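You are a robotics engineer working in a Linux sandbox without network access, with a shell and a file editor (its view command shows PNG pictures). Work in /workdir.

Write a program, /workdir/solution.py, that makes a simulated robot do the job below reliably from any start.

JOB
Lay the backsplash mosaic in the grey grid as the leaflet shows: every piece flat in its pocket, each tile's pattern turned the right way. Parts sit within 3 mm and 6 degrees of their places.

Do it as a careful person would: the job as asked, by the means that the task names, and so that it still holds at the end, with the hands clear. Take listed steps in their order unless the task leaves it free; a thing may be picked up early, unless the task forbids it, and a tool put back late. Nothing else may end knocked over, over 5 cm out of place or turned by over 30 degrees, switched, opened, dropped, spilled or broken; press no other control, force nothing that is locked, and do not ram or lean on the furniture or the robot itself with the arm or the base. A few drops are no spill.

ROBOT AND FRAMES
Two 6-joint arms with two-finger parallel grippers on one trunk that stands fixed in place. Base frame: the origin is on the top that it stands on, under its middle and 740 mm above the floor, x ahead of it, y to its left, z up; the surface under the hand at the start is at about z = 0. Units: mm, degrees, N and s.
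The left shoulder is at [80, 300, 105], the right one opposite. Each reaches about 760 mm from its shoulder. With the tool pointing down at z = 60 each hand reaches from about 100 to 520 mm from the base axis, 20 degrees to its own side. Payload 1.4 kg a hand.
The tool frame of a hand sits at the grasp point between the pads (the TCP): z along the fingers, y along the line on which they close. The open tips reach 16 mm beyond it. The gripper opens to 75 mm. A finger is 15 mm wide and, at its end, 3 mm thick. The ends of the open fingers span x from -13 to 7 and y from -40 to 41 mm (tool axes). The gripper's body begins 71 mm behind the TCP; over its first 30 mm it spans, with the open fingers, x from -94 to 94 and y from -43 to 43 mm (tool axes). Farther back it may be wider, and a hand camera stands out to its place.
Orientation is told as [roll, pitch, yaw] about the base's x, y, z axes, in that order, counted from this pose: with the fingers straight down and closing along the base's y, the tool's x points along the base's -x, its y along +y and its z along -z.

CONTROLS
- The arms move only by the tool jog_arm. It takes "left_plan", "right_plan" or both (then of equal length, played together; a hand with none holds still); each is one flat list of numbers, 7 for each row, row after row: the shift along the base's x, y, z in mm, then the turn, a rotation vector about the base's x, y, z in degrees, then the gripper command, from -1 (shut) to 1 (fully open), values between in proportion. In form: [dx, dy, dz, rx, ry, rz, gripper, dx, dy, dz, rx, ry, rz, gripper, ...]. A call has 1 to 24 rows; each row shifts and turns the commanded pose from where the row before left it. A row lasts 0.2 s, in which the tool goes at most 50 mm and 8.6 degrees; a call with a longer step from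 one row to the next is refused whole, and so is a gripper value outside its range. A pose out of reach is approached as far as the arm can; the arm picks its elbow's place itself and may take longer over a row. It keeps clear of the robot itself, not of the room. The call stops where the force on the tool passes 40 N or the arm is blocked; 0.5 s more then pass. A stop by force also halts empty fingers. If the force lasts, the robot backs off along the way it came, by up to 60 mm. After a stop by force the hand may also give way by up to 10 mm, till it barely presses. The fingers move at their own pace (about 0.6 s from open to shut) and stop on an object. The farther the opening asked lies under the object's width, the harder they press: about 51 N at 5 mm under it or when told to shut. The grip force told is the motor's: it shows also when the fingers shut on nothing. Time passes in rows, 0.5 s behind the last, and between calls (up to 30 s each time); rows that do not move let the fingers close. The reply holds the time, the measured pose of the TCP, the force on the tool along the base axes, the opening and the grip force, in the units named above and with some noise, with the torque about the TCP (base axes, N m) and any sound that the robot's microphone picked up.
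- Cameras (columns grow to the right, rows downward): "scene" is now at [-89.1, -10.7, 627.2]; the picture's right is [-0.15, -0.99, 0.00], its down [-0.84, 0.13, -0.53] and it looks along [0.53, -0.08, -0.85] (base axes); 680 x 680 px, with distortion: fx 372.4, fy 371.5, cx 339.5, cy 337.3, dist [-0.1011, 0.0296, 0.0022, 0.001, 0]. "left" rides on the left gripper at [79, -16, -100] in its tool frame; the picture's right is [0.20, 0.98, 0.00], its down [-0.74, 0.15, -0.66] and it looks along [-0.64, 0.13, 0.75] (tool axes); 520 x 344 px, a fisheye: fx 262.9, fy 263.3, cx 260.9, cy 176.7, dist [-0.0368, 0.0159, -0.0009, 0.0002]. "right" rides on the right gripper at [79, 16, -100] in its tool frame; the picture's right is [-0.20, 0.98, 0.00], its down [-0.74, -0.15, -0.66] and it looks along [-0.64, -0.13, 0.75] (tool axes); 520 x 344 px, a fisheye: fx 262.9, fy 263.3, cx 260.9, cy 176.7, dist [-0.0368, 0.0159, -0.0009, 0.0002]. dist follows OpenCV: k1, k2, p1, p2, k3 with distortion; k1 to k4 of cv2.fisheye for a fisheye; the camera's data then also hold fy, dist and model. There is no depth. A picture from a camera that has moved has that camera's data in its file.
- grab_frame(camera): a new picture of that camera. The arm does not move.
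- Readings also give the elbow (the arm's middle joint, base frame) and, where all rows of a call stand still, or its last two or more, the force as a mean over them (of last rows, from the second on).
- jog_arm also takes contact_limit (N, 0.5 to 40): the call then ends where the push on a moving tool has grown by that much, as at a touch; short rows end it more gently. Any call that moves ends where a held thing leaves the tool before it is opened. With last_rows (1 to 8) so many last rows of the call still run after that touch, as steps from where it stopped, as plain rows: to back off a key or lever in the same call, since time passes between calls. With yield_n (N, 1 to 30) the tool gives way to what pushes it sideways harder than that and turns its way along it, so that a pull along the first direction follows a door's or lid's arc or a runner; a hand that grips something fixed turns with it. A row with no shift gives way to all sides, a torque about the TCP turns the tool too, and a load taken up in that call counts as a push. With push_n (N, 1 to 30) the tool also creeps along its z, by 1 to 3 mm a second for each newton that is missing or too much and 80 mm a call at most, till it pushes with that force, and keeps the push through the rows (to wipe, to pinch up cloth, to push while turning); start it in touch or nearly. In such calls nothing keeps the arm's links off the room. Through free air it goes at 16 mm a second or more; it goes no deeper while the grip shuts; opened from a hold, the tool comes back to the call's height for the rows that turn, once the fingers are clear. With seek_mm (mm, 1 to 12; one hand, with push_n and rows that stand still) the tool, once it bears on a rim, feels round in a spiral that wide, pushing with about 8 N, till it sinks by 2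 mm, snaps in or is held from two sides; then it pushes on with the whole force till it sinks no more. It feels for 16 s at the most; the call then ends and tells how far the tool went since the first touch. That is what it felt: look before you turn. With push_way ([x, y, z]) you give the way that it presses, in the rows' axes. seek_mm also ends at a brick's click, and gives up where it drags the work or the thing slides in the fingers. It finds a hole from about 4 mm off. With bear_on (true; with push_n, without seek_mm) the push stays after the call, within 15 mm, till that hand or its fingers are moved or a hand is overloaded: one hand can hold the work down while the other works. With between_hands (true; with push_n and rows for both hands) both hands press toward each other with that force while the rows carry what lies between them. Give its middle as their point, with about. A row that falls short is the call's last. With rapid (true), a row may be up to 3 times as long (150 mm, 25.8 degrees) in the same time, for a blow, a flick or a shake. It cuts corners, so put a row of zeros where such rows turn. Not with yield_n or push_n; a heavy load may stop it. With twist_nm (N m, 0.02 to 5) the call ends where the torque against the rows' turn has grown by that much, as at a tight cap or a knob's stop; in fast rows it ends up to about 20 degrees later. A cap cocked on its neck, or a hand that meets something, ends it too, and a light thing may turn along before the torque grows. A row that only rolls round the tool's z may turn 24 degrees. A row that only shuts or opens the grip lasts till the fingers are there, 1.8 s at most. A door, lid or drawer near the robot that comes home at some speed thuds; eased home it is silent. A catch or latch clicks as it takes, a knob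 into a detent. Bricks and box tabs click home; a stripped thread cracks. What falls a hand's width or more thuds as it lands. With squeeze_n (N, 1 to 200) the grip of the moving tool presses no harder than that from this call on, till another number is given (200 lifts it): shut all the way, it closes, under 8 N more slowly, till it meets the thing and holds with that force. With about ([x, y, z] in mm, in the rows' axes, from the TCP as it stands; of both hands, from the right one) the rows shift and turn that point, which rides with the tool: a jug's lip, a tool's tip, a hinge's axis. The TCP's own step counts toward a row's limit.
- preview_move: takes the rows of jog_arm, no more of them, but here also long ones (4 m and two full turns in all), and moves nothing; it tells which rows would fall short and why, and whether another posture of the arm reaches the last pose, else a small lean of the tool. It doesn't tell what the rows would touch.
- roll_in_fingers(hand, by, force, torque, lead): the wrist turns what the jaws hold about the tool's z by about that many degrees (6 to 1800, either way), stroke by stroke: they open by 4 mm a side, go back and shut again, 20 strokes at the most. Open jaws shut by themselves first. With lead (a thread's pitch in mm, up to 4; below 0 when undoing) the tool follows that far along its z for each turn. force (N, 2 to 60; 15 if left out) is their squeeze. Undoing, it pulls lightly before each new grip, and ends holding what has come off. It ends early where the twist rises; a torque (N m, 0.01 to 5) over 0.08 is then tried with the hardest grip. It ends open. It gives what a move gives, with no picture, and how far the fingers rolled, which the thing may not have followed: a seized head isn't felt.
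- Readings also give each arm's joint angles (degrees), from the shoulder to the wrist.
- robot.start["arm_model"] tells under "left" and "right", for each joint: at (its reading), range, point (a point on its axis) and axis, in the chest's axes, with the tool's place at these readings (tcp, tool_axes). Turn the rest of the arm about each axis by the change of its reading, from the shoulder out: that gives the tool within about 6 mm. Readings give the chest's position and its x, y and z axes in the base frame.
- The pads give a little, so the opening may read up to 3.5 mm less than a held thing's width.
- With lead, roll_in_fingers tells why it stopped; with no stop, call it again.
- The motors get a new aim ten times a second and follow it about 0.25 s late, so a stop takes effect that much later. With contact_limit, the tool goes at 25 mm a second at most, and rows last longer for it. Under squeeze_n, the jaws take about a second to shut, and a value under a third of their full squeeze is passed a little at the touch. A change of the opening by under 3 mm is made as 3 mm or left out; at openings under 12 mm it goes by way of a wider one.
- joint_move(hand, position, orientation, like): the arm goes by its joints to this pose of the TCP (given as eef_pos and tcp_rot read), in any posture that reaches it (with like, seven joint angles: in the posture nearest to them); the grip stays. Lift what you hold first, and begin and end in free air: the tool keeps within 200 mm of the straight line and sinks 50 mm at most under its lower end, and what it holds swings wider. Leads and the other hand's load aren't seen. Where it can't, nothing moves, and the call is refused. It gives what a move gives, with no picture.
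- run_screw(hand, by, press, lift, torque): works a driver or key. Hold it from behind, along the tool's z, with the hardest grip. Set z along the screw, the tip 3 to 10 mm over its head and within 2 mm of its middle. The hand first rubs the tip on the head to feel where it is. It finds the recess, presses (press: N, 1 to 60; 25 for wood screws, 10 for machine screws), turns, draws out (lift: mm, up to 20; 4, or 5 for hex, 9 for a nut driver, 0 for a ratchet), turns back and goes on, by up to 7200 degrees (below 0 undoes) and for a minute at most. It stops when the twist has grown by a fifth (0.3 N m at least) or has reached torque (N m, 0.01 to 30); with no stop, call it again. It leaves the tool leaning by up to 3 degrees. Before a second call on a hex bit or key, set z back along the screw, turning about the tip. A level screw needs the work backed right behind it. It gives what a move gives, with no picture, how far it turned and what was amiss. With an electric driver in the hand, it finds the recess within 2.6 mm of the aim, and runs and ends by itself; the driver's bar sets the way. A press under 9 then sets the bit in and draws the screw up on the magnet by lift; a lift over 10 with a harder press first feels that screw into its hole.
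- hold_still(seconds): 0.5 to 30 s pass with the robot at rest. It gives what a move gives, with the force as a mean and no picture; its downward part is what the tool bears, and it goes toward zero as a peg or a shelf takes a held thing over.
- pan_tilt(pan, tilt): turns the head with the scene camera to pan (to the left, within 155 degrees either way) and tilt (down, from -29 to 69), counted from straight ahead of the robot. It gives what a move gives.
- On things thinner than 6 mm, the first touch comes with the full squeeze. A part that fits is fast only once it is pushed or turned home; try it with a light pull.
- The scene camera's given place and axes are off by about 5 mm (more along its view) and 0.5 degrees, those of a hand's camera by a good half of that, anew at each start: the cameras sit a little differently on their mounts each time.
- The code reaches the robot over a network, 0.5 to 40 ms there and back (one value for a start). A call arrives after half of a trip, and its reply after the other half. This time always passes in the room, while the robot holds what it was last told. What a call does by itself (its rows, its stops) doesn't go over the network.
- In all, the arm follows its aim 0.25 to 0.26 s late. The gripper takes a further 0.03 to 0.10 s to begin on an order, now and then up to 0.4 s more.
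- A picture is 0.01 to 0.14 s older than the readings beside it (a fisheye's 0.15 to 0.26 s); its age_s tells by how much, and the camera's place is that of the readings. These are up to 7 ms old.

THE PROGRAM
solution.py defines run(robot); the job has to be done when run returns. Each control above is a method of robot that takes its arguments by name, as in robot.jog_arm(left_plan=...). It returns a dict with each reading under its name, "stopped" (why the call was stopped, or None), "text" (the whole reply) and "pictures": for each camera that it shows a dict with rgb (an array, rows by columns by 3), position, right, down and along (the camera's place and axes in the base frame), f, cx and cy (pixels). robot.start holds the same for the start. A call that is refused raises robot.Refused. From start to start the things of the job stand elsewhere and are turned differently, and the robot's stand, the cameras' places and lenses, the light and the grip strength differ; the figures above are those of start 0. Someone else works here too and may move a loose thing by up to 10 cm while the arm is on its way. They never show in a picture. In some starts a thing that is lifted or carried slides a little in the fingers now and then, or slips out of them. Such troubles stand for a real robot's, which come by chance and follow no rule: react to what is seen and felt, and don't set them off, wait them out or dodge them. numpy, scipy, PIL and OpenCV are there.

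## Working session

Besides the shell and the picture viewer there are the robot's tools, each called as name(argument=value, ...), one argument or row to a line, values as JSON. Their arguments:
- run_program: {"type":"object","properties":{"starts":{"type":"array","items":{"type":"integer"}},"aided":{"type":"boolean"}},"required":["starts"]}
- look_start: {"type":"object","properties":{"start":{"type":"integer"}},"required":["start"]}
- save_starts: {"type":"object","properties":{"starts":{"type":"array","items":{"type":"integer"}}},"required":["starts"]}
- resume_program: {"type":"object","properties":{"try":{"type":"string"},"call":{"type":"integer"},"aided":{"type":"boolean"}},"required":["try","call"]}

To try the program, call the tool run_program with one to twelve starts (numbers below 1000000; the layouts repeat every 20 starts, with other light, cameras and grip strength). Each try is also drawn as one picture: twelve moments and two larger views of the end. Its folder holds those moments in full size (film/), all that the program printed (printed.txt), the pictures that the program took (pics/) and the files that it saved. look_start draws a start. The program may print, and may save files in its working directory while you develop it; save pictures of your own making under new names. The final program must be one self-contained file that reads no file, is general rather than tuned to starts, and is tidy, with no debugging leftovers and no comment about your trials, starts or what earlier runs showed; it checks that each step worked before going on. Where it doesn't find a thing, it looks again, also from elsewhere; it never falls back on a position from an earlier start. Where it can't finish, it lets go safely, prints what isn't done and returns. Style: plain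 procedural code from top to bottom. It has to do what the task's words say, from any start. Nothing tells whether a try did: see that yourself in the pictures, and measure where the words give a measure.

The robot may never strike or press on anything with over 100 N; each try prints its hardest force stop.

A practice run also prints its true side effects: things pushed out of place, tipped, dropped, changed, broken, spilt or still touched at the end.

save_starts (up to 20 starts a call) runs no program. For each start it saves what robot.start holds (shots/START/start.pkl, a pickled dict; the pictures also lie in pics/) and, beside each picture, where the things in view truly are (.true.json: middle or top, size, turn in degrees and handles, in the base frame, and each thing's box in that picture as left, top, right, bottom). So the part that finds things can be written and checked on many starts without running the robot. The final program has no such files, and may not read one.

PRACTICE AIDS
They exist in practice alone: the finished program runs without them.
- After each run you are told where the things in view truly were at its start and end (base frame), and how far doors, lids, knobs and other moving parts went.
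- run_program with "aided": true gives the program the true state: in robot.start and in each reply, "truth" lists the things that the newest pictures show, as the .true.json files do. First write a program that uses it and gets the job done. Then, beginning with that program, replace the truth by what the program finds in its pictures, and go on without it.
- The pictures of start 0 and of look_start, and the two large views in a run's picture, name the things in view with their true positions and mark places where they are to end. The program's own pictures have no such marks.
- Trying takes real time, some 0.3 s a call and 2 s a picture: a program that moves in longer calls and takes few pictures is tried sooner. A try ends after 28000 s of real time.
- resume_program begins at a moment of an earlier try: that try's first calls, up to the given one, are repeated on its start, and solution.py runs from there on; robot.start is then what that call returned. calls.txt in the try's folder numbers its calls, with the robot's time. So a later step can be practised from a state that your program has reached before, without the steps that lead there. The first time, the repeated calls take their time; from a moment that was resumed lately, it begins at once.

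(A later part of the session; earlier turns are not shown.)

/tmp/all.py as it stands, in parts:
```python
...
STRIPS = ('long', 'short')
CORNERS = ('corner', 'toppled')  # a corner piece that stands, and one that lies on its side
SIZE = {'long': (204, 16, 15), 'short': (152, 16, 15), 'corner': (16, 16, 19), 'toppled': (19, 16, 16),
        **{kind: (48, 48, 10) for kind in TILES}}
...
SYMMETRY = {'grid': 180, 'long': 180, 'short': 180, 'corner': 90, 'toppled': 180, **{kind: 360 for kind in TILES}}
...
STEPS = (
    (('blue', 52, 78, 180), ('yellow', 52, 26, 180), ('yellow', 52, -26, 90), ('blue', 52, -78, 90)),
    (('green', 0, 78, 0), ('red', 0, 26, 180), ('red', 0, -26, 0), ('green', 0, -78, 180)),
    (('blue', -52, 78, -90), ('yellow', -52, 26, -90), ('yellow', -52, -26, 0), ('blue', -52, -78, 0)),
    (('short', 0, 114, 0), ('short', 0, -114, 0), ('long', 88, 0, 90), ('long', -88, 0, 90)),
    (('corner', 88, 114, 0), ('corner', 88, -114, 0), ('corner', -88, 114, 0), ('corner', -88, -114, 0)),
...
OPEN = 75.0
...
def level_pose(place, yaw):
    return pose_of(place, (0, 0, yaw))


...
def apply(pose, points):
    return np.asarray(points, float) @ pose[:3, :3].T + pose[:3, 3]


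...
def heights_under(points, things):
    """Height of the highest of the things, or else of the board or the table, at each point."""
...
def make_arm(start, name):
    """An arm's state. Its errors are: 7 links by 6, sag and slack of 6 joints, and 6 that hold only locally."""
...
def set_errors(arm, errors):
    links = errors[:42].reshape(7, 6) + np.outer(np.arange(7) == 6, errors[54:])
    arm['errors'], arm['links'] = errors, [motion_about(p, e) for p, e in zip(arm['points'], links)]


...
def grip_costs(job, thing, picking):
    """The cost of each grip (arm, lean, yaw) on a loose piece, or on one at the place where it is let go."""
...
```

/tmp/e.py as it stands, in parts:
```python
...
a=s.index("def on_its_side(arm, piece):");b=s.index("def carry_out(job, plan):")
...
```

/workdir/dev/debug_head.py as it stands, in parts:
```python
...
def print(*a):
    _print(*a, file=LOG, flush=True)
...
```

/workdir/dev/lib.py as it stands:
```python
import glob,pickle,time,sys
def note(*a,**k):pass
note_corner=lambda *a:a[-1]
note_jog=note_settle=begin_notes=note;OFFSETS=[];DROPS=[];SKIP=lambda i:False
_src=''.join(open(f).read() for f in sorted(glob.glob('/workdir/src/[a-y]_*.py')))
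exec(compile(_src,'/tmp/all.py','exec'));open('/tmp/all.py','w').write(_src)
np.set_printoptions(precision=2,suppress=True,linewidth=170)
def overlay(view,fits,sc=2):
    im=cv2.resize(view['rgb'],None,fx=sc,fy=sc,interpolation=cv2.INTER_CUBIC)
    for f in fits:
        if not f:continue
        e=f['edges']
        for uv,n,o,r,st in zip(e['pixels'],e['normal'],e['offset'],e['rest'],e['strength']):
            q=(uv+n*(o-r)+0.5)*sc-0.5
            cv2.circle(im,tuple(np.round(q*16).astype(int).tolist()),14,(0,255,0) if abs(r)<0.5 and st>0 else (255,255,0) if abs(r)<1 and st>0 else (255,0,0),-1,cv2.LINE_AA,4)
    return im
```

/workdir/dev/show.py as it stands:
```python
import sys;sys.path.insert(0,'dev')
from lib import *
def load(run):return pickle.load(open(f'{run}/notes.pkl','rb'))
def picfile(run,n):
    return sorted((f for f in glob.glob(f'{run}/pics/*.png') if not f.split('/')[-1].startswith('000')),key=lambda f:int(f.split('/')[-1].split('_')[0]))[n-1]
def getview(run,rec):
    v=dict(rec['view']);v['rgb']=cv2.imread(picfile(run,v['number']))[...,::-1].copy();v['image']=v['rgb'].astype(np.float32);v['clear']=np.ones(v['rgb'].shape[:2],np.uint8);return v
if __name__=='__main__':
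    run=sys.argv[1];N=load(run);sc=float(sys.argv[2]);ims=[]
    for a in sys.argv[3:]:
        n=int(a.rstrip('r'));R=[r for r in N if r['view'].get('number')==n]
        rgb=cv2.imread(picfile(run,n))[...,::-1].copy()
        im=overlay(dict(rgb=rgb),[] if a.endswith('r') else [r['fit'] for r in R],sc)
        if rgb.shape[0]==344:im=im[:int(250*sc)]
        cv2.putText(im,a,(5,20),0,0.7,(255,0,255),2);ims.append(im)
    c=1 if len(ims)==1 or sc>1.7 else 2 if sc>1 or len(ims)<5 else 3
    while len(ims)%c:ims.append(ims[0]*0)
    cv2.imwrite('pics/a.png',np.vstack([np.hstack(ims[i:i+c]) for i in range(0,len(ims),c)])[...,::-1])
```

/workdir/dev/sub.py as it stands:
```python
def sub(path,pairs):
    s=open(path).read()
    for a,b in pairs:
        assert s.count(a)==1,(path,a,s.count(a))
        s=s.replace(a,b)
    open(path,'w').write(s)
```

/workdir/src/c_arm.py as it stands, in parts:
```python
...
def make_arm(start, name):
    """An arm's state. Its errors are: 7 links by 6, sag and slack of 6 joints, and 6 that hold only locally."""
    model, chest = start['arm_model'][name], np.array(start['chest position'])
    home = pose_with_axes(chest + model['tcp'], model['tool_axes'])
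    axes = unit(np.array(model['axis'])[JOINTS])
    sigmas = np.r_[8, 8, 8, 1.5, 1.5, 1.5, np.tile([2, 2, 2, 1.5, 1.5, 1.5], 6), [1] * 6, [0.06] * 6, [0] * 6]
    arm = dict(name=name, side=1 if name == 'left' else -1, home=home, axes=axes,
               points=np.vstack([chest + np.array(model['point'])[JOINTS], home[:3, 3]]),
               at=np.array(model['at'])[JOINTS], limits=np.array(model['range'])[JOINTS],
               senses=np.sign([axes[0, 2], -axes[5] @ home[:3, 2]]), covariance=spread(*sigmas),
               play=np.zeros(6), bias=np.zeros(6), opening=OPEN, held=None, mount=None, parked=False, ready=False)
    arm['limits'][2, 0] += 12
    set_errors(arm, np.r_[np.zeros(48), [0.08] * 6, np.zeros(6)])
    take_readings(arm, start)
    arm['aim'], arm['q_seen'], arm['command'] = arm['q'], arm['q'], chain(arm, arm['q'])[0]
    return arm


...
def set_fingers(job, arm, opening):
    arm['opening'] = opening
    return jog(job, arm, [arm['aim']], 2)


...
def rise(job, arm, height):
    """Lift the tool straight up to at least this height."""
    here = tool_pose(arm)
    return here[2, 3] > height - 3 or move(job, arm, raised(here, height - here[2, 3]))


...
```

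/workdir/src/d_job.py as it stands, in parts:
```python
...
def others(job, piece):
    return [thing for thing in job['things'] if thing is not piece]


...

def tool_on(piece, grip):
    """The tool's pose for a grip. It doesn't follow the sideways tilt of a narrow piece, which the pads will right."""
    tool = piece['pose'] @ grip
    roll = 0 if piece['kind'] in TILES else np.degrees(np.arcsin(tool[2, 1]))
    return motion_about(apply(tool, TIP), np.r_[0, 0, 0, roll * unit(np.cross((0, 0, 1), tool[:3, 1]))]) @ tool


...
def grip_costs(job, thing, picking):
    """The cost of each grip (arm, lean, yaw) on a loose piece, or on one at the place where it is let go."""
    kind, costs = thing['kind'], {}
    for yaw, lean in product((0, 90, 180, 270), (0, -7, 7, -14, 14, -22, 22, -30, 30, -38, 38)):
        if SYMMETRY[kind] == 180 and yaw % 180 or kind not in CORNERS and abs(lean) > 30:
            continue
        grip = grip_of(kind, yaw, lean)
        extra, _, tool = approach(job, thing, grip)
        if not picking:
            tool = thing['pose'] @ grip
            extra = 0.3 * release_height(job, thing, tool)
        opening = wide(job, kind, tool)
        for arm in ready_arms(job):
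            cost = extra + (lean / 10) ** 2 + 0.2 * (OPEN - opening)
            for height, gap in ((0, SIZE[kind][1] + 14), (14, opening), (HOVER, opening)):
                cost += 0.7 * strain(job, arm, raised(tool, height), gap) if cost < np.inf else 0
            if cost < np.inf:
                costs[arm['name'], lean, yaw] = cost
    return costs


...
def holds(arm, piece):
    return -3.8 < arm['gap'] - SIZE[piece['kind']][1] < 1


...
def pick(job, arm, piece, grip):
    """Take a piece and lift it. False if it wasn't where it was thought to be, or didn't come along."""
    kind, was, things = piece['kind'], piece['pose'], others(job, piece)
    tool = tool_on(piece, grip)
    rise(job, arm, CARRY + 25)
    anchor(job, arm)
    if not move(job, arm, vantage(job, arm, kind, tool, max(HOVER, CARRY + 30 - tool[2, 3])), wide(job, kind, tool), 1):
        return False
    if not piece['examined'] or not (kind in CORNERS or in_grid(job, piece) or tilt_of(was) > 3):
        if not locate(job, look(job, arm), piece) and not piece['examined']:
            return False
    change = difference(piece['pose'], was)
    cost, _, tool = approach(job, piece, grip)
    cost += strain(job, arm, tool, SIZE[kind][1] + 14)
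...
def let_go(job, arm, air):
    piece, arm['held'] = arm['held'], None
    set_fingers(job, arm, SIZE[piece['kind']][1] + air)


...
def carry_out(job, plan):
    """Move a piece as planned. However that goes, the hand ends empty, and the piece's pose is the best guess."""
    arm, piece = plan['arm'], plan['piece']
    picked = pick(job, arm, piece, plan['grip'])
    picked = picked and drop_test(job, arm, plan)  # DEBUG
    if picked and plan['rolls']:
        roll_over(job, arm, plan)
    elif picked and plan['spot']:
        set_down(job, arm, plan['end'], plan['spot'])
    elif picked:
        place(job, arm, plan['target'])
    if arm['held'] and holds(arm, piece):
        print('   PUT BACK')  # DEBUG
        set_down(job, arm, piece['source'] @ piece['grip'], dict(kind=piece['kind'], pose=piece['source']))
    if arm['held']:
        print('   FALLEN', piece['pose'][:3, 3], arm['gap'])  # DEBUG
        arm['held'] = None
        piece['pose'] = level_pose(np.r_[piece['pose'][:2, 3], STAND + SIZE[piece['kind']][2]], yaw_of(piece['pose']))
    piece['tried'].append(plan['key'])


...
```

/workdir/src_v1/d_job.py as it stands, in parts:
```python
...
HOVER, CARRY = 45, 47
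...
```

View /workdir/pics/a.png

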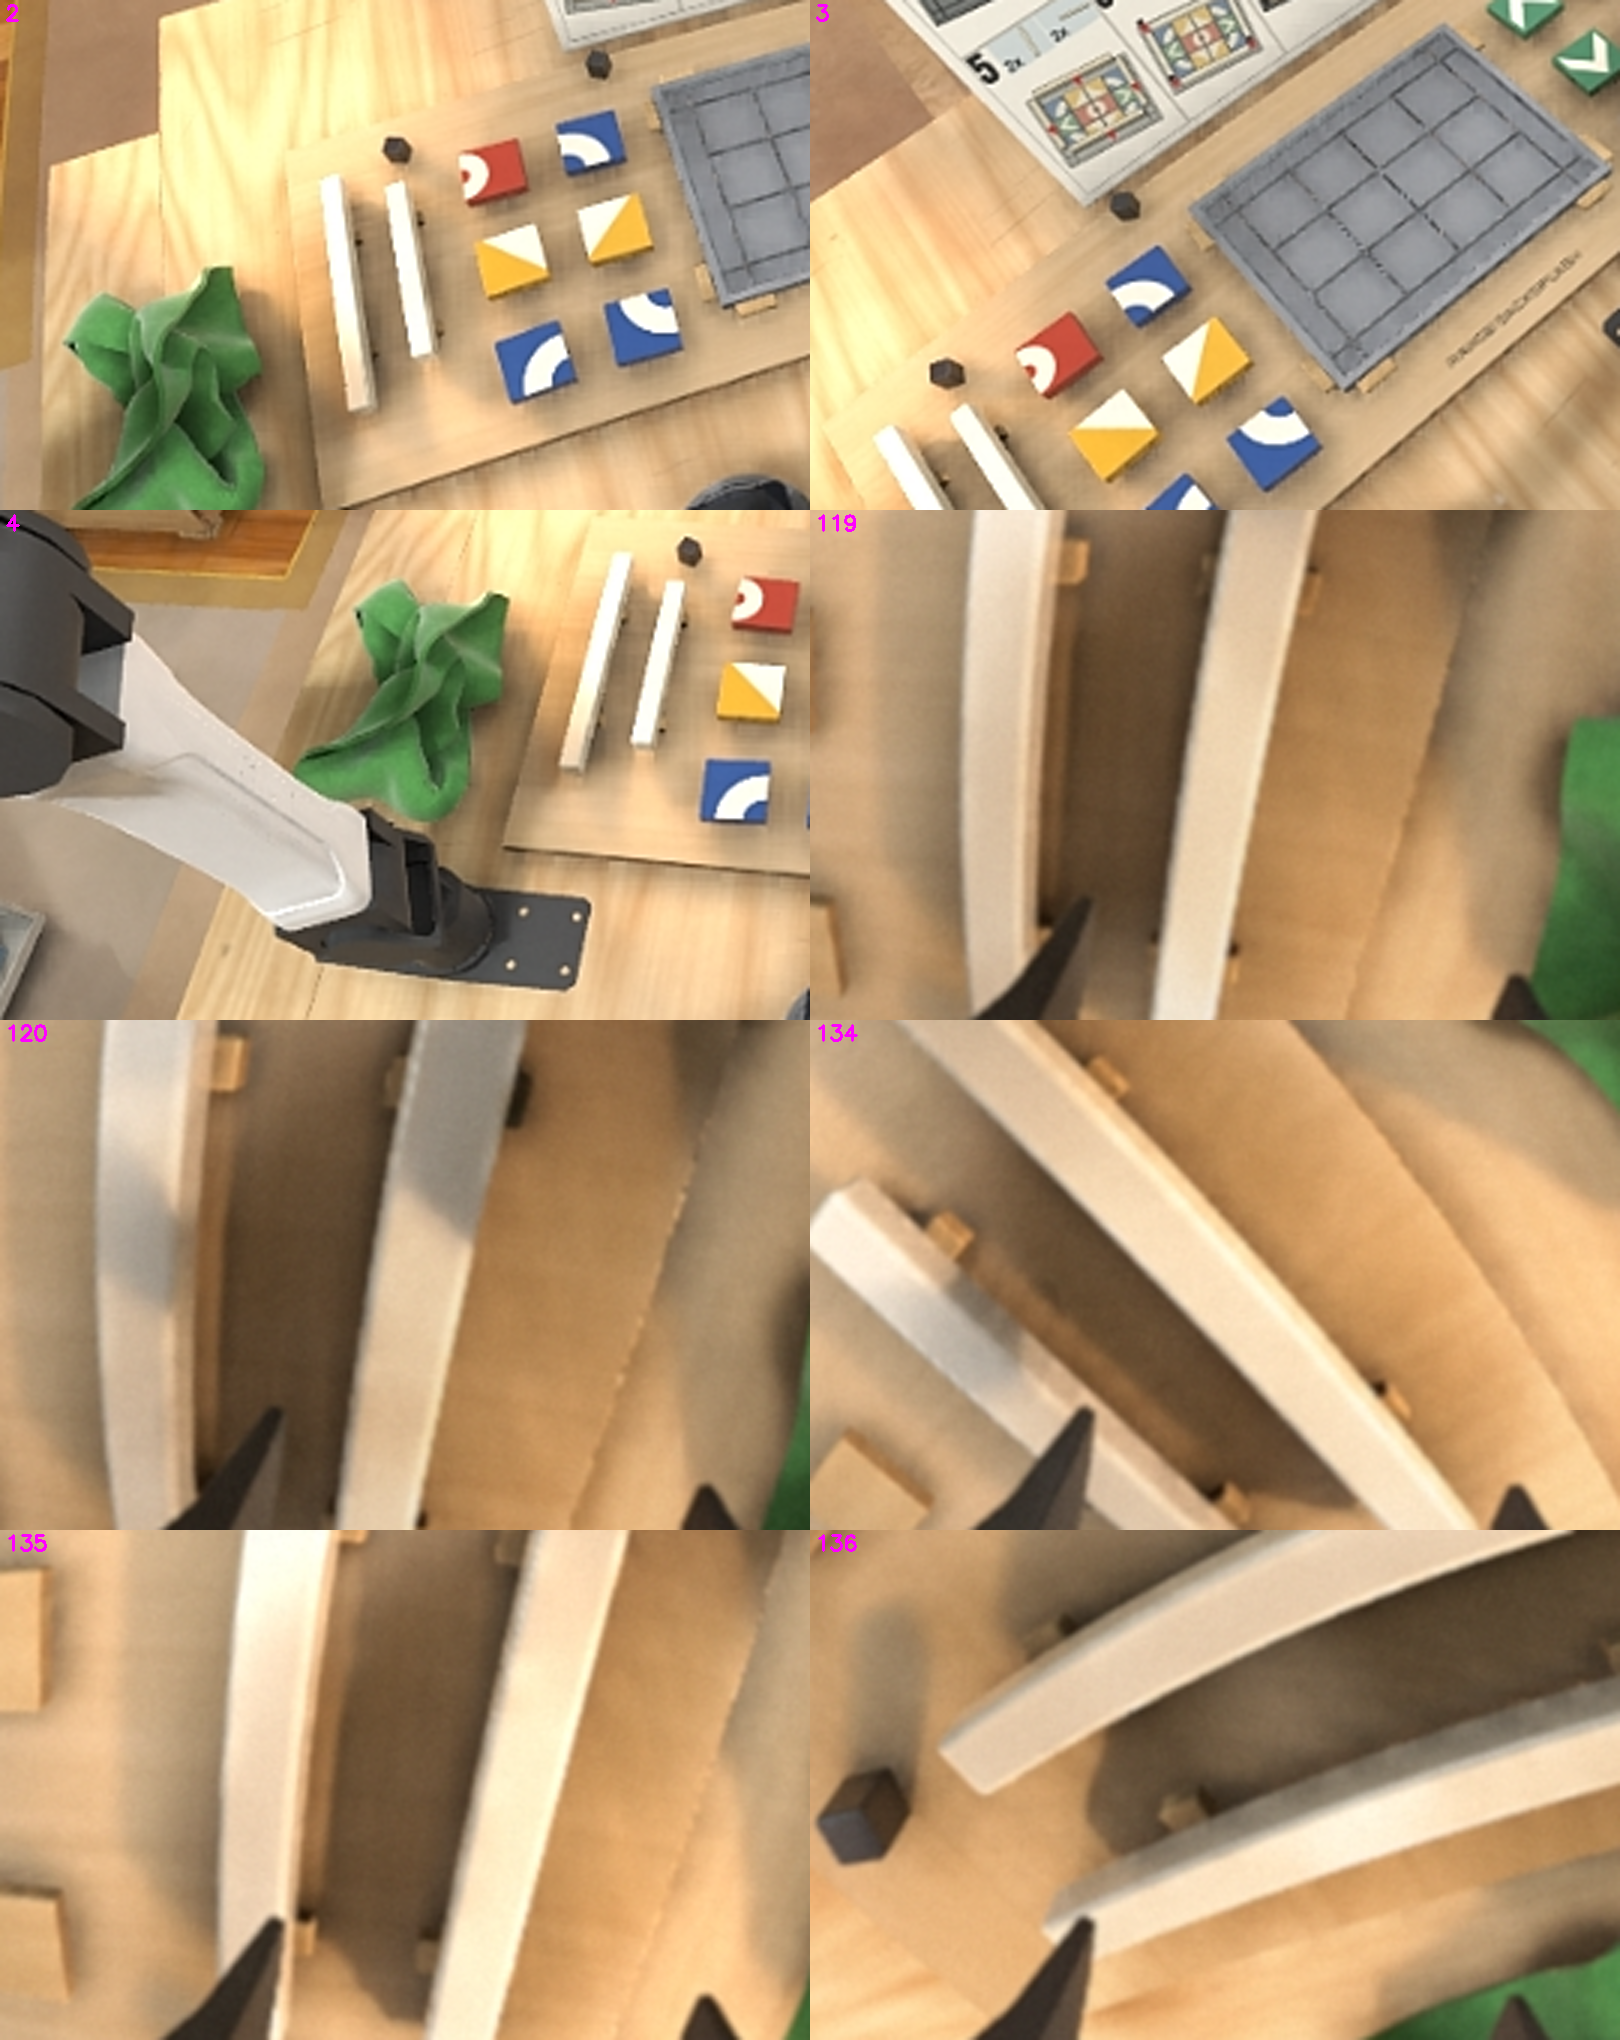

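```bash
cd /workdir && python3 - <<'E'
import cv2,glob,numpy as np,json
run='runs/027_start143'
ns=[734,738,742,746,749,752,866,869,872,875,879,883,886,889,892,896]
ims=[]
for n in ns:
    f=glob.glob(f'{run}/pics/{n:03d}_*.png')[0];im=cv2.imread(f)[:230,60:460].copy();cv2.putText(im,str(n),(5,20),0,0.7,(255,0,255),2);ims.append(im)
    j=json.load(open(f[:-4]+'.json'));print(n,np.round(j['position']),np.round(j['along'],2))
cv2.imwrite('pics/a.png',np.vstack([np.hstack(ims[i:i+4]) for i in range(0,len(ims),4)]))
E
sed -n '690,735p;800,870p' runs/027_start143/calls.txt | awk '{printf "%s:%s:%s ", $1,$2,substr($4,1,4)}'; echo; sed -n '559,578p;638,668p' runs/028_start143/log.txt | cut -c1-170
```

```text
734 [ 499. -330.  177.] [-0.31 -0.36 -0.88]
738 [ 463. -553.  143.] [ 0.08  0.8  -0.59]
742 [ 508. -410.  177.] [-0.31 -0.36 -0.88]
746 [ 448. -350.  138.] [ 0.19 -0.82 -0.54]
749 [ 381. -407.  140.] [ 0.74 -0.39 -0.55]
752 [ 381. -494.  143.] [ 0.75  0.31 -0.58]
866 [ 500. -404.  179.] [-0.25 -0.4  -0.88]
869 [ 430. -358.  140.] [ 0.33 -0.77 -0.54]
872 [ 375. -424.  141.] [ 0.79 -0.26 -0.56]
875 [ 388. -509.  145.] [ 0.68  0.44 -0.58]
879 [ 500. -403.  178.] [-0.25 -0.4  -0.88]
883 [ 431. -357.  139.] [ 0.33 -0.77 -0.54]
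886 [ 375. -424.  142.] [ 0.79 -0.26 -0.56]
889 [ 388. -508.  144.] [ 0.69  0.44 -0.58]
892 [ 464. -552.  145.] [ 0.09  0.81 -0.58]
896 [ 431. -357.  140.] [ 0.33 -0.77 -0.54]
690:1359.3:jog_ 691:1360.6:jog_ 692:1360.6:grab 693:1366.0:jog_ 694:1367.3:jog_ 695:1367.3:grab 696:1389.7:jog_ 697:1395.1:jog_ 698:1398.6:jog_ 699:1398.6:prev 700:1398.6:prev 701:1399.3:join 702:1404.7:jog_ 703:1410.0:jog_ 704:1411.8:jog_ 705:1413.7:jog_ 706:1413.7:grab 707:1414.8:jog_ 708:1416.7:jog_ 709:1418.6:jog_ 710:1419.9:jog_ 711:1421.0:jog_ 712:1423.2:jog_ 713:1423.2:grab 714:1424.8:jog_ 715:1424.8:grab 716:1426.9:jog_ 717:1428.8:jog_ 718:1430.7:jog_ 719:1430.7:grab 720:1432.2:jog_ 721:1433.2:jog_ 722:1436.5:jog_ 723:1436.5:grab 724:1440.0:jog_ 725:1440.0:grab 726:1443.4:jog_ 727:1443.4:grab 728:1446.9:jog_ 729:1446.9:grab 730:1450.3:jog_ 731:1450.3:grab 732:1457.4:jog_ 733:1462.8:jog_ 734:1468.1:jog_ 735:1469.7:jog_ 800:1596.3:jog_ 801:1601.7:jog_ 802:1607.0:jog_ 803:1607.9:jog_ 804:1613.3:jog_ 805:1617.8:jog_ 806:1617.8:grab 807:1623.2:jog_ 808:1625.4:jog_ 809:1625.4:grab 810:1630.7:jog_ 811:1631.8:jog_ 812:1631.8:grab 813:1637.2:jog_ 814:1638.5:jog_ 815:1638.5:grab 816:1654.8:jog_ 817:1660.2:jog_ 818:1661.3:jog_ 819:1661.3:grab 820:1666.7:jog_ 821:1668.8:jog_ 822:1668.8:grab 823:1674.2:jog_ 824:1675.3:jog_ 825:1675.3:grab 826:1680.7:jog_ 827:1681.8:jog_ 828:1681.8:grab 829:1687.2:jog_ 830:1688.6:jog_ 831:1688.6:grab 832:1723.0:jog_ 833:1728.3:jog_ 834:1729.6:jog_ 835:1729.6:grab 836:1735.0:jog_ 837:1736.1:jog_ 838:1736.1:grab 839:1741.5:jog_ 840:1742.6:jog_ 841:1742.6:grab 842:1748.1:jog_ 843:1749.4:jog_ 844:1749.4:grab 845:1754.9:jog_ 846:1760.2:jog_ 847:1763.3:jog_ 848:1763.3:grab 849:1795.9:jog_ 850:1801.3:jog_ 851:1804.5:jog_ 852:1804.5:grab 853:1809.9:jog_ 854:1815.4:jog_ 855:1818.5:jog_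 856:1818.5:grab 857:1823.9:jog_ 858:1826.0:jog_ 859:1826.0:grab 860:1831.4:jog_ 861:1832.8:jog_ 862:1832.8:grab 863:1838.1:jog_ 864:1839.5:jog_ 865:1839.5:grab 866:1856.0:jog_ 867:1861.2:jog_ 868:1861.2:grab 869:1866.5:jog_ 870:1868.0:jog_ 
     #198 grid None None
     #198 grid None None
     #199 grid None None
     #199 grid None None
     #200 grid (0.89, 81) [-0.59 -0.08 -0.16 -0.01  0.02  0.08]
     #201 grid (0.92, 159) [ 0.31  0.05  0.13  0.03 -0.01 -0.04]
     #202 grid (0.88, 309) [ 0.34 -0.3  -0.25 -0.05  0.01 -0.02]
   examine corner 0.63 [ 19.5  -70.9   -1.5    0.03  -0.02  -0.03] [ 480.65 -446.44   17.5 ] 0.0 [198, 199, 200, 201, 202] [False, False, True, True, True]
   TRUTH corner tile [485.0, -445.0, 8.0] 104.0 90 [0.0, 16.0]
     #205 grid (0.95, 82) [-0.18  0.14  0.37  0.07  0.07 -0.  ]
     #206 grid None None
     #206 grid None None
     #207 grid None None
     #207 grid None None
     #208 grid None None
     #208 grid None None
     #209 grid None None
     #209 grid None None
   examine toppled 1.02 [-0.21 -0.19 -2.26 -0.05 -0.04 88.36] [ 480.45 -446.62   15.24] 0.0 [205, 206, 207, 208, 209] [True, False, False, False, False]
   TRUTH corner tile [485.0, -445.0, 8.0] 104.0 90 [0.0, 16.0]
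corner piece at (-88, -114) ('right', -22, 0, 49.2) relay  [ 480. -447.] t 1782.3 # 240
     #241 grid None None
     #241 grid None None
   close 1.32 [-0.31 -0.27  0.11 -0.    0.75  0.56] [ 480.14 -446.89   15.35] 0.7
      settle [ 0.69  0.16 -0.72  0.24  0.08  0.  ] [-0.08 -0.04  0.02 -0.17 -0.02 -0.24]
      settle [-1.21  0.4   0.46 -0.05  0.09 -0.1 ] [-0.09  0.09 -0.11 -0.1  -0.1  -0.23]
      settle [ 0.49  0.17  0.17  0.15  0.05 -0.03] [-0.08 -0.04  0.03 -0.09 -0.04 -0.18]
     #242 grid (0.92, 851) [ 0.26 -0.28  0.26  0.03  0.04 -0.29]
     #243 grid (0.98, 1135) [-0.92 -1.15 -0.26  0.03  0.15 -0.24]
     #244 grid (0.98, 1477) [ 0.07 -0.23  0.07 -0.03 -0.   -0.1 ]
     #245 grid (0.96, 1351) [ 0.11  0.26 -0.05  0.06 -0.06 -0.01]
     #246 grid (0.95, 815) [ 0.02  0.41  0.12  0.01  0.03 -0.05]
     #247 grid (0.95, 1022) [-0.15 -0.05 -0.06 -0.09  0.03 -0.14]
   examine toppled 1.15 [ 0.45  1.26 -0.2   0.03  0.01 -1.21] [283.9  -35.67  41.8 ] 0.0 [243, 244, 245, 246, 247] [True, True, True, True, True]
   TRUTH green tile [285.0, -37.0, 21.0] 0.0 0 [16.0, 26.0]
   SEAT toppled 87.94 [ 88.44 193.27] [6.8  6.81 6.8  6.81]
corner piece at (-88, -114) ('left', -30, 180, 25.2) relay  [284. -36.] t 1862.0 # 247
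     #248 grid (0.94, 1097) [-0.19 -0.77 -0.15 -0.06  0.04 -0.13]
   close 1.14 [ 0.38  0.25  0.02  0.03  0.03 -0.2 ] [284.28 -35.42  41.83] 0.1
      settle [ 0.52 -2.03  0.6  -0.37  0.01 -0.04] [-0.01  0.01 -0.04  0.08  0.06 -0.05]
      settle [-0.3   0.26  1.55 -0.27 -0.1   0.3 ] [-0.    0.07 -0.13 -0.02 -0.03 -0.02]
      settle [ 0.51  0.11 -0.57  0.12 -0.25 -0.11] [ 0.   -0.13  0.02 -0.14  0.01  0.15]
     #249 grid (0.9, 1359) [ 0.45  1.28 -0.63 -0.06  0.17  0.27]
     #250 grid (0.96, 1406) [-0.74 -0.11 -0.17  0.04  0.09 -0.21]
     #251 grid (0.94, 1270) [ 0.01  0.03 -0.43 -0.04  0.1  -0.13]
     #252 grid (0.96, 1311) [-0.05  0.07 -0.08 -0.03 -0.01 -0.07]
     #253 grid (0.96, 1332) [ 0.41  0.04  0.39 -0.04 -0.07 -0.06]
     #254 grid (0.98, 1421) [ 0.48 -0.04 -0.29 -0.04 -0.1  -0.03]
   examine corner 1.43 [-7.39 -0.25 -0.19 -0.1   0.02 -3.99] [275.68 -89.18  44.81] 0.1 [250, 251, 252, 253, 254] [True, True, True, True, True]
   TRUTH red tile [285.0, -89.0, 21.0] 180.0 0 [16.0, 26.0]
   SEAT corner 63.7 [ 80.6  139.66] [9.83 9.8  9.82 9.8 ]
```

View /workdir/pics/a.png

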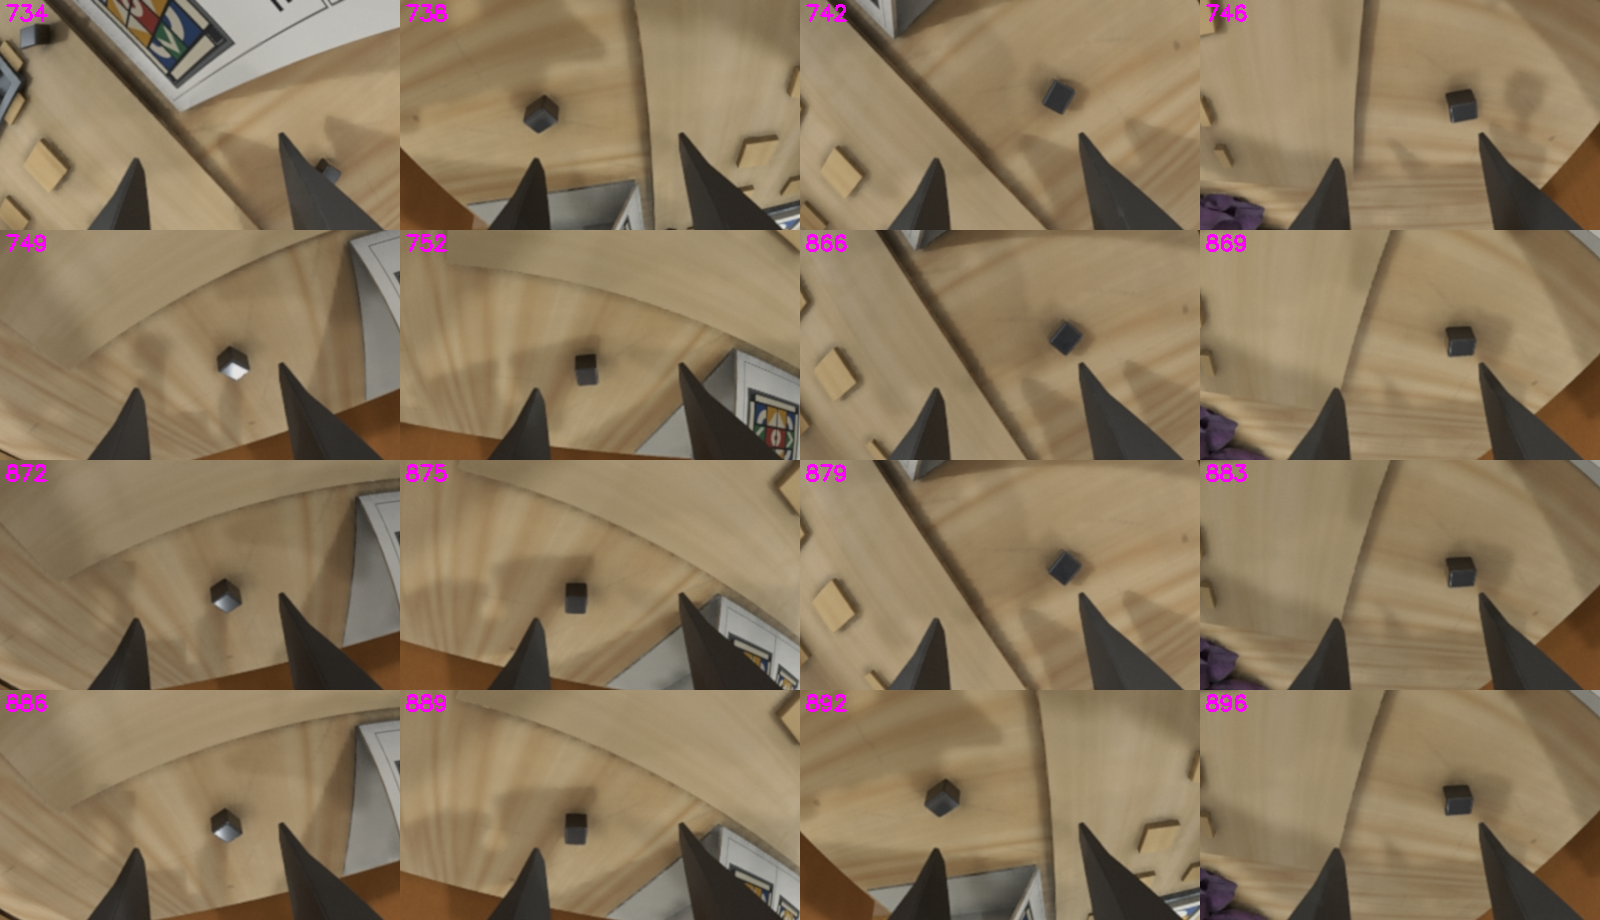

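```bash
cd /workdir && awk '$1>780{c[$4]++; if($4!="jog_arm"&&$4!="grab_frame")printf "%s:%s ",$1,$4} END{for(k in c)print k,c[k]}' runs/027_start143/calls.txt; echo; cat dev/debug_head.py; ls dev; ls shots | wc -l; ls -d runs/*| wc -l
```

```text
jog_arm 270
grab_frame 127


import pickle, sys, time, traceback
np.set_printoptions(precision=2, suppress=True, linewidth=190)
NOTES, JOGS, JOB, ATTEMPTS, LIMIT = [], [], {}, 9, 3500
def setup_test(job):
    pass
def begin_notes(job):
    JOB['job'] = job; job['time'] = 0
def drop_test(job, arm, plan):
    kind = plan['piece']['kind']; todo = DROPS.get('tile' if kind in TILES else kind)
    if plan['piece']['rolled']: return True
    share = todo.pop(0) if todo else None
    if share is None:
        return True
    if share == 'roll':
        print('   TEST ROLL'); plan['piece']['top'] = np.random.default_rng(job['shots']).normal(size=3)
        piece = plan['piece']; piece['pose'] = piece['source']
        for p in sorted(roll_plans(job, piece), key=lambda p: p['cost']):
            if p['arm'] is arm and np.allclose(p['grip'], plan['grip']) and allowed(job, arm, [p['end']]):
                roll_over(job, arm, p); piece['top'] = -piece['top']
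                return False
        print('   no test roll'); piece['top'] = np.zeros(3)
        return True
    path = route(job, arm, standing_on(plan['piece'], plan['end'], CARRY)); n = max(1, int(share * len(path)))
    print('   TEST DROP', share)
    jog(job, arm, path[:n], 0); arm['opening'] = SIZE[plan['piece']['kind']][1] + 12; jog(job, arm, (path + path[-1:])[n:n + 3], 0)
    set_fingers(job, arm, 0); set_fingers(job, arm, 0)
    return False
def note(tag, view, fit, job=None, arm=None, start=None):
    views = [{k: v for k, v in view.items() if k not in ('rgb', 'image', 'clear')} for view in (view if isinstance(view, list) else [view])]
    view = views[0]
    rec = dict(tag=tag, view=view, views=views, fit=fit, start=start, caller=sys._getframe(2).f_code.co_name)
    if job:
        rec['things'] = [dict(kind=t['kind'], pose=t['pose'], pocket=bool(t.get('pocket'))) for t in job['things']]
    if arm:
        rec['arm'] = {k: v for k, v in arm.items() if k in ('name', 'q', 'play', 'gap', 'mount', 'errors')}
    if fit:
        rec['fit'] = dict(fit, edges={k: v.astype(np.float32) for k, v in fit['edges'].items() if k in ('pixels', 'normal', 'offset', 'rest', 'strength', 'view', 'trust')})
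    NOTES.append(rec)
    if tag in ('grid', 'mount', 'head'):
        print('     #%d' % view.get('number', -1), tag, fit and (round(float(fit['share']), 2), fit['count']), fit and fit['x'])
def note_jog(arm, before, part, reply, arrived):
    arm['force'] = reply[arm['name'] + '_ft_force']; JOB['job']['time'] = reply['time_s']
    if reply['time_s'] > LIMIT and not arm['held']: print('TIME LIMIT'); raise SystemExit
    JOGS.append(dict(arm=arm['name'], before=before, aim0=arm['aim'], aims=np.array(part), q=arm['q'], gap=arm['gap'], opening=arm['opening'], force=arm['force'], t=reply['time_s'], held=bool(arm['held']), stopped=reply['stopped']))
    if not arrived:
        print('   STOP', str(reply['stopped'])[:90], [l[:150] for l in reply['text'].splitlines() if 'out of reach' in l], part[-1] - arm['q'], tool_pose(arm)[:3, 3], arm['gap'], arm['force'])
    for line in reply['text'].splitlines():
        if 'sound' in line.lower() or 'heard' in line.lower():
            print('   SOUND', line[:200])
def note_settle(arm, q, way, error):
    JOGS[-1].update(goal=q, way=way, error=error, bias=arm['bias'])
    print('      settle', error, arm['bias'])
_run = run
_print = print
LOG = open('log.txt', 'w')
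def print(*a):
    _print(*a, file=LOG, flush=True)
def run(robot):
    t = time.time(); c = time.process_time()
    try:
        _run(robot)
    except SystemExit:
        pass
    except Exception:
        print(traceback.format_exc()); _print(traceback.format_exc()[-600:])
    _print('real', round(time.time() - t), 'cpu', round(time.process_time() - c), 'empty', [i for i, p in enumerate(JOB['job'].get('pockets', [])) if not p['piece'] and not SKIP(i)])
    pickle.dump(NOTES, open('notes.pkl', 'wb')); pickle.dump(JOGS, open('jogs.pkl', 'wb'))
def note_corner(kind, views, things, start, result):
    note(kind, views, None, dict(things=things), start=start); NOTES[-1].update(result=result, caller=sys._getframe(2).f_code.co_name)
    return result
def tell_truth(job, arm, pose, views):
    if not job.get('truth'):
        return
    def near(truth):
        truth = truth['things'] if isinstance(truth, dict) else truth
        return [t for t in truth if np.linalg.norm(np.array(t.get('centre', (0, 0, 0)))[:2] - pose[:2, 3]) < 22]
    seen = [t for v in views for t in near(v['truth'])][-1:]
    if not seen:
        job['robot'].pan_tilt(pan=150, tilt=-20); job['robot'].hold_still(seconds=0.5)
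        for camera in ('scene', 'left' if arm['name'] == 'right' else 'right'):
            job['truth'] = job['robot'].grab_frame(camera=camera).get('truth'); job['shots'] += 1
        seen = near(job['truth'])
    for t in seen:
        print('   TRUTH', *[v for k, v in t.items() if k not in ('box', 'size')])
again.py
an1.py
an10.py
an11.py
an12.py
an13.py
an14.py
an15.py
an16.py
an17.py
an18.py
an19.py
an2.py
an3.py
an4.py
an5.py
an6.py
an7.py
an8.py
an9.py
ba.pkl
ba.py
brief.py
brief.sh
build.py
cases.py
cr.py
crop.py
cube.py
cube2.py
cube3.py
data2.py
data3.py
data4.py
debug_head.py
dip.py
end.py
exam.py
fin.py
fing.py
gaps.py
hist.py
k1.py
k10.py
k11.py
k12.py
k2.py
k3.py
k4.py
k5.py
k6.py
k7.py
k8.py
k9.py
kin.py
kin0.py
last.py
lib.py
names.py
poses0.pkl
r1.py
r2.py
r3.py
r4.py
r5.py
r6.py
r7.py
r8.py
r9.py
rounds.py
s1.py
s2.py
s3.py
s4.py
s5.py
s6.py
sheet.py
show.py
stress1.txt
stress2.txt
strips.pkl
sub.py
t1.py
t10.py
t2.py
t3.py
t4.py
t5.py
t6.py
t7.py
t7b.py
t8.py
t9.py
tee.py
tee2.py
u1.py
u2.py
u3.py
v1.py
v2.py
v3.py
vis.py
vis0.py
w1.py
x1.py
x10.py
x11.py
x12.py
x2.py
x3.py
x4.py
x5.py
x6.py
x7.py
x8.py
x9.py
y1.py
y10.py
y11.py
y12.py
y13.py
y14.py
y2.py
y3.py
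y4.py
y5.py
y6.py
y7.py
y8.py
y9.py
z1.py
z2.py
z3.py
z4.py
z5.py
z6.py
z7.py
z8.py
20
110
```

```bash
cd /workdir && cp -r src src_v12 && cat > dev/world.py <<'E'
import sys;sys.path.insert(0,'dev')
from show import *
def world(run,start,empty=(19,)):
    S=pickle.load(open(f'shots/{start}/start.pkl','rb'));N=load(run)
    arms=[make_arm(S,n) for n in ('left','right')]
    for a in arms:
        r=[r for r in N if r.get('arm',{}).get('name')==a['name']][-1]['arm'];set_errors(a,r['errors']);a['mount']=r['mount'];a['ready']=True
    T=[r for r in N if 'things' in r and len(r['things'])>10][-1]['things'][:2]
    job=dict(arms=arms,things=[dict(t) for t in T],doubts=[],spots=[]);grid=T[0]['pose']
    job['pockets']=[dict(kind=k,name='',piece=None,plan=None,pose=grid@level_pose((x,y,SIZE[k][2]),yaw)) for st in STEPS for k,x,y,yaw in st]
    for i,p in enumerate(job['pockets']):
        if i not in empty:
            p['piece']=dict(kind=p['kind'],pose=p['pose'],pocket=p,tried=[]);job['things'].append(p['piece'])
    return job
def add(job,kind,x,y,yaw):
    z=heights_under(np.array([[x,y,0.]]),job['things'][:1])[0]
    return dict(kind=kind,pose=level_pose((x,y,z+SIZE[kind][2]),yaw),pocket=None,tried=[],examined=True,rolled=False,top=np.zeros(3))
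E
cat > dev/q1.py <<'E'
from world import *
job=world('runs/028_start143',3)
print(job['things'][1]['pose'])
for x,y in ((480,-446),(478,-440),(483,-450)):
  for yaw in (80,90,97,104,111,120,-100,-90,-76,-60):
    p=add(job,'toppled',x,y,yaw);job['things'].append(p)
    c=grip_costs(job,p,True);print(x,y,yaw,{k:round(v) for k,v in sorted(c.items(),key=lambda kv:kv[1])[:4]});job['things'].pop()
E
cd /workdir && OMP_NUM_THREADS=1 python3 dev/q1.py
```

```text
[[   0.5     0.01   -0.87  531.71]
 [  -0.01    1.      0.01 -142.32]
 [   0.87    0.      0.5   134.58]
 [   0.      0.      0.      1.  ]]
480 -446 80 {('right', 7, 180): 12, ('right', -14, 0): 14, ('right', -7, 0): 15}
480 -446 90 {('right', -7, 0): 28}
480 -446 97 {('right', 0, 180): 13, ('right', -7, 180): 24}
480 -446 104 {('right', -7, 180): 12, ('right', 0, 180): 15, ('right', -14, 180): 18}
480 -446 111 {('right', -14, 180): 12, ('right', -7, 180): 13, ('right', -22, 180): 15, ('right', -30, 180): 29}
480 -446 120 {('right', -14, 180): 13, ('right', -22, 180): 13, ('right', -30, 180): 17, ('right', -38, 180): 23}
480 -446 -100 {('right', 7, 0): 12, ('right', -14, 180): 14, ('right', -7, 180): 15}
480 -446 -90 {('right', -7, 180): 28}
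480 -446 -76 {('right', -7, 0): 12, ('right', 0, 0): 15, ('right', -14, 0): 18}
480 -446 -60 {('right', -14, 0): 13, ('right', -22, 0): 13, ('right', -30, 0): 17, ('right', -38, 0): 23}
478 -440 80 {('right', 14, 180): 12, ('right', -14, 0): 12, ('right', -22, 0): 18, ('right', -7, 0): 24}
478 -440 90 {('right', 7, 180): 14, ('right', -14, 0): 20}
478 -440 97 {('right', 0, 180): 11, ('right', -7, 180): 21}
478 -440 104 {('right', -7, 180): 10, ('right', 0, 180): 13, ('right', -14, 180): 21}
478 -440 111 {('right', -14, 180): 11, ('right', -7, 180): 12, ('right', -22, 180): 16, ('right', -30, 180): 28}
478 -440 120 {('right', -14, 180): 11, ('right', -22, 180): 13, ('right', -30, 180): 16, ('right', -38, 180): 23}
478 -440 -100 {('right', 14, 0): 12, ('right', -14, 180): 12, ('right', -22, 180): 18, ('right', -7, 180): 24}
478 -440 -90 {('right', 7, 0): 14, ('right', -14, 180): 20}
478 -440 -76 {('right', -7, 0): 10, ('right', 0, 0): 13, ('right', -14, 0): 21}
478 -440 -60 {('right', -14, 0): 11, ('right', -22, 0): 13, ('right', -30, 0): 16, ('right', -38, 0): 23}
483 -450 80 {('right', -7, 0): 14, ('right', 7, 180): 15, ('right', -14, 0): 16, ('right', 0, 0): 37}
483 -450 90 {('right', -7, 0): 18}
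483 -450 97 {('right', 0, 180): 17, ('right', -7, 180): 27}
483 -450 104 {('right', -7, 180): 13, ('right', -14, 180): 26}
483 -450 111 {('right', -14, 180): 13, ('right', -7, 180): 19, ('right', -22, 180): 20, ('right', -30, 180): 32}
483 -450 120 {('right', -22, 180): 15, ('right', -14, 180): 15, ('right', -30, 180): 19, ('right', -38, 180): 25}
483 -450 -100 {('right', -7, 180): 14, ('right', 7, 0): 15, ('right', -14, 180): 16, ('right', 0, 180): 37}
483 -450 -90 {('right', -7, 180): 18}
483 -450 -76 {('right', -7, 0): 13, ('right', -14, 0): 26}
483 -450 -60 {('right', -22, 0): 15, ('right', -14, 0): 15, ('right', -30, 0): 19, ('right', -38, 0): 25}
```

```bash
cd /workdir && grep -n "holds(\|SIZE\[[a-z\[\]']*\]\[1\]\|SIZE\[piece\['kind'\]\]\[1\]\|SIZE\[kind\]\[1\]" src/*.py dev/debug_head.py | cut -c1-190; cat dev/sub.py
```

```text
src/d_job.py:340:    gaps = np.linspace(62 if kind in CORNERS else OPEN, SIZE[kind][1] + 14, 4)
src/d_job.py:369:    width, things, tool = SIZE[piece['kind']][1], others(job, piece), tool_on(piece, grip)
src/d_job.py:380:    width = SIZE[piece['kind']][1]
src/d_job.py:398:            for height, gap in ((0, SIZE[kind][1] + 14), (14, opening), (HOVER, opening)):
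src/d_job.py:491:                plan['cost'] += strain(job, plan['arm'], raised(end, height), SIZE[kind][1] + 8)
src/d_job.py:538:def holds(arm, piece):
src/d_job.py:539:    return -3.8 < arm['gap'] - SIZE[piece['kind']][1] < 1
src/d_job.py:549:    aside, half = arm['mount'][1, 3], SIZE[kind][1] / 2 - 8
src/d_job.py:560:    if piece['rolled'] or piece['kind'] not in STRIPS or not -3 < arm['gap'] - SIZE[piece['kind']][1] < -1.35:
src/d_job.py:583:    cost += strain(job, arm, tool, SIZE[kind][1] + 14)
src/d_job.py:587:    height = 14 + max(0, -finger_room(tool, SIZE[kind][1], gap + 24, things) - 9)
src/d_job.py:601:    if not holds(arm, piece) or notice_roll(job, arm, piece):
src/d_job.py:620:    if not holds(arm, piece):
src/d_job.py:691:    set_fingers(job, arm, SIZE[piece['kind']][1] + air)
src/d_job.py:702:        if not (holds(arm, piece) and move(job, arm, standing_on(piece, target @ piece['grip'], CARRY), rest=2)):
src/d_job.py:719:        if not (holds(arm, piece) and move(job, arm, standing_on(piece, pose, level), rest=2)):
src/d_job.py:723:    if holds(arm, piece):
src/d_job.py:750:    if arm['held'] and holds(arm, piece):
def sub(path,pairs):
    s=open(path).read()
    for a,b in pairs:
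        assert s.count(a)==1,(path,a,s.count(a))
        s=s.replace(a,b)
    open(path,'w').write(s)
```

```bash
cd /workdir && python3 - <<'E'
import sys;sys.path.insert(0,'dev')
from sub import sub
p='src/d_job.py'
s=open(p).read().replace('holds(arm, piece)','holds(arm)');open(p,'w').write(s)
sub(p,[
("""    return -3.8 < arm['gap'] - SIZE[piece['kind']][1] < 1
""","""    return -3.8 < arm['gap'] - arm['width'] < 1
"""),
("""not -3 < arm['gap'] - SIZE[piece['kind']][1] < -1.35""","""not -3 < arm['gap'] - arm['width'] < -1.35"""),
("""    piece, arm['held'] = arm['held'], None
    set_fingers(job, arm, SIZE[piece['kind']][1] + air)
""","""    arm['held'] = None
    set_fingers(job, arm, arm['width'] + air)
""") if 0 else ("SIZE[piece['kind']][1] + air","arm['width'] + air"),
("""    width, things, tool = SIZE[piece['kind']][1], others(job, piece), tool_on(piece, grip)
""","""    width, things, tool = width_in(piece['kind'], grip), others(job, piece), tool_on(piece, grip)
"""),
("""def tool_on(piece, grip):
""","""def width_in(kind, grip):
    return np.abs(grip[:2, 1]).round() @ SIZE[kind][:2]


def tool_on(piece, grip):
"""),
("""        if SYMMETRY[kind] == 180 and yaw % 180 or kind not in CORNERS and abs(lean) > 30:
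""","""        if kind in STRIPS and yaw % 180 or kind not in CORNERS and abs(lean) > 30:
"""),
("""    tool = tool_on(piece, grip)
    rise(job, arm, CARRY + 25)
""","""    tool, arm['width'] = tool_on(piece, grip), width_in(kind, grip)
    rise(job, arm, CARRY + 25)
"""),
])
sub('src/c_arm.py',[("opening=OPEN, held=None, mount=None, parked=False, ready=False)","opening=OPEN, held=None, width=0, mount=None,\n               parked=False, ready=False)")])
E
sed -n '/^def let_go/,/^def place/p' src/d_job.py
cat > dev/q2.py <<'E'
from world import *
import collections
job=world(sys.argv[1],int(sys.argv[2]));g=job['things'][0]['pose'];print(g[:2,3],job['things'][1]['pose'][:2,3])
pocket=job['pockets'][19]
for kind,yaws in (('corner',(0,30,60)),('toppled',(0,45,90,135))):
  print(kind)
  for x in (260,230,200,170,140,110):
    row=''
    for y in range(420,-421,-40):
        n=0
        X,Y=apply(g,(x,y,0))[:2]
        if abs(y)<140 and x<115 or x>172 and abs(Y-job['things'][1]['pose'][1,3])<215:row+='  ';continue
        for yaw in yaws:
            p=add(job,kind,X,Y,yaw);job['things'].append(p)
            n+=not grip_costs(job,p,True);job['things'].pop()
        row+=' '+(str(n) if n else '.')
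    print(x,row,flush=True)
E
OMP_NUM_THREADS=1 python3 dev/q1.py | head -12; (OMP_NUM_THREADS=1 timeout 550 python3 dev/q2.py runs/028_start143 3 > /tmp/a.txt & OMP_NUM_THREADS=1 timeout 550 python3 dev/q2.py $(ls -d runs/026_* | head -1) 2 > /tmp/b.txt; wait); cat /tmp/a.txt /tmp/b.txt; ls -d runs/026_*
```

```text
def let_go(job, arm, air):
    piece, arm['held'] = arm['held'], None
    set_fingers(job, arm, arm['width'] + air)


def place(job, arm, target):
[[   0.5     0.01   -0.87  531.71]
 [  -0.01    1.      0.01 -142.32]
 [   0.87    0.      0.5   134.58]
 [   0.      0.      0.      1.  ]]
480 -446 80 {('right', -22, 270): 8, ('right', -30, 270): 12, ('right', 7, 180): 12, ('right', -14, 0): 14}
480 -446 90 {('right', -22, 270): 8, ('right', -14, 270): 8, ('right', -30, 270): 12, ('right', -38, 270): 18}
480 -446 97 {('right', -22, 270): 8, ('right', -30, 270): 12, ('right', 0, 180): 13, ('right', -14, 270): 17}
480 -446 104 {('right', -22, 270): 8, ('right', -30, 270): 12, ('right', -7, 180): 12, ('right', 0, 180): 15}
480 -446 111 {('right', -22, 270): 10, ('right', -30, 270): 12, ('right', -14, 180): 12, ('right', -7, 180): 13}
480 -446 120 {('right', -22, 270): 10, ('right', -30, 270): 13, ('right', -14, 180): 13, ('right', -22, 180): 13}
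480 -446 -100 {('right', -22, 90): 8, ('right', -30, 90): 12, ('right', 7, 0): 12, ('right', -14, 180): 14}
480 -446 -90 {('right', -22, 90): 8, ('right', -14, 90): 8, ('right', -30, 90): 12, ('right', -38, 90): 18}
[ 282.88 -114.93] [ 531.71 -142.32]
corner
260  3 3 3 3 3 3                       3 3 3 3 3
230  3 3 3 3 3 3                       3 3 3 3 3
200  . . . . . .                       . . . . .
170  . . . . . . 1 . . 1 1 1 1 . . 1 . . . . . .
140  . . . . . . . . . . . . . . . . . . . . . .
110  . . . . . . . .             . . . . . . . .
toppled
260  4 4 4 4 4 4                       4 4 4 4 4
230  4 4 4 4 4 4                       4 4 4 4 4
200  . . . . . .                       . . . . .
170  2 . . . . . 2 2 2 2 2 2 2 2 2 2 2 . . . . 2
140  . . . . . . . . . . . . . . . . . . . . . .
110  . . . . . . . .             . . . . . . . .
[272.86 -59.86] [529.19 -96.13]
corner
260  3 3 3 3 3 3                       3 3 3 3 3
230  2 2 2 2 2 3                       3 2 2 2 2
200  . . . . . . 3                     1 . . . .
170  . . . . . . . . . . . . . . . . . . . . . .
140  . . . . . . . . . . . . . . . . . . . . . .
110  . . . . . . . .             . . . . . . . .
toppled
260  4 4 4 4 4 4                       4 4 4 4 4
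230  4 2 2 2 2 4                       4 2 2 2 4
200  . . . . . . 4                     2 . . . .
170  2 . . . . . 2 2 2 2 2 2 2 2 2 2 2 . . . . 2
140  . . . . . . . . . . . . . . . . . . . . . .
110  . . . . . . . .             . . . . . . . .
runs/026_start100
runs/026_start103
runs/026_start105
runs/026_start106
runs/026_start109
runs/026_start110
runs/026_start119
runs/026_start121
runs/026_start124
runs/026_start131
```

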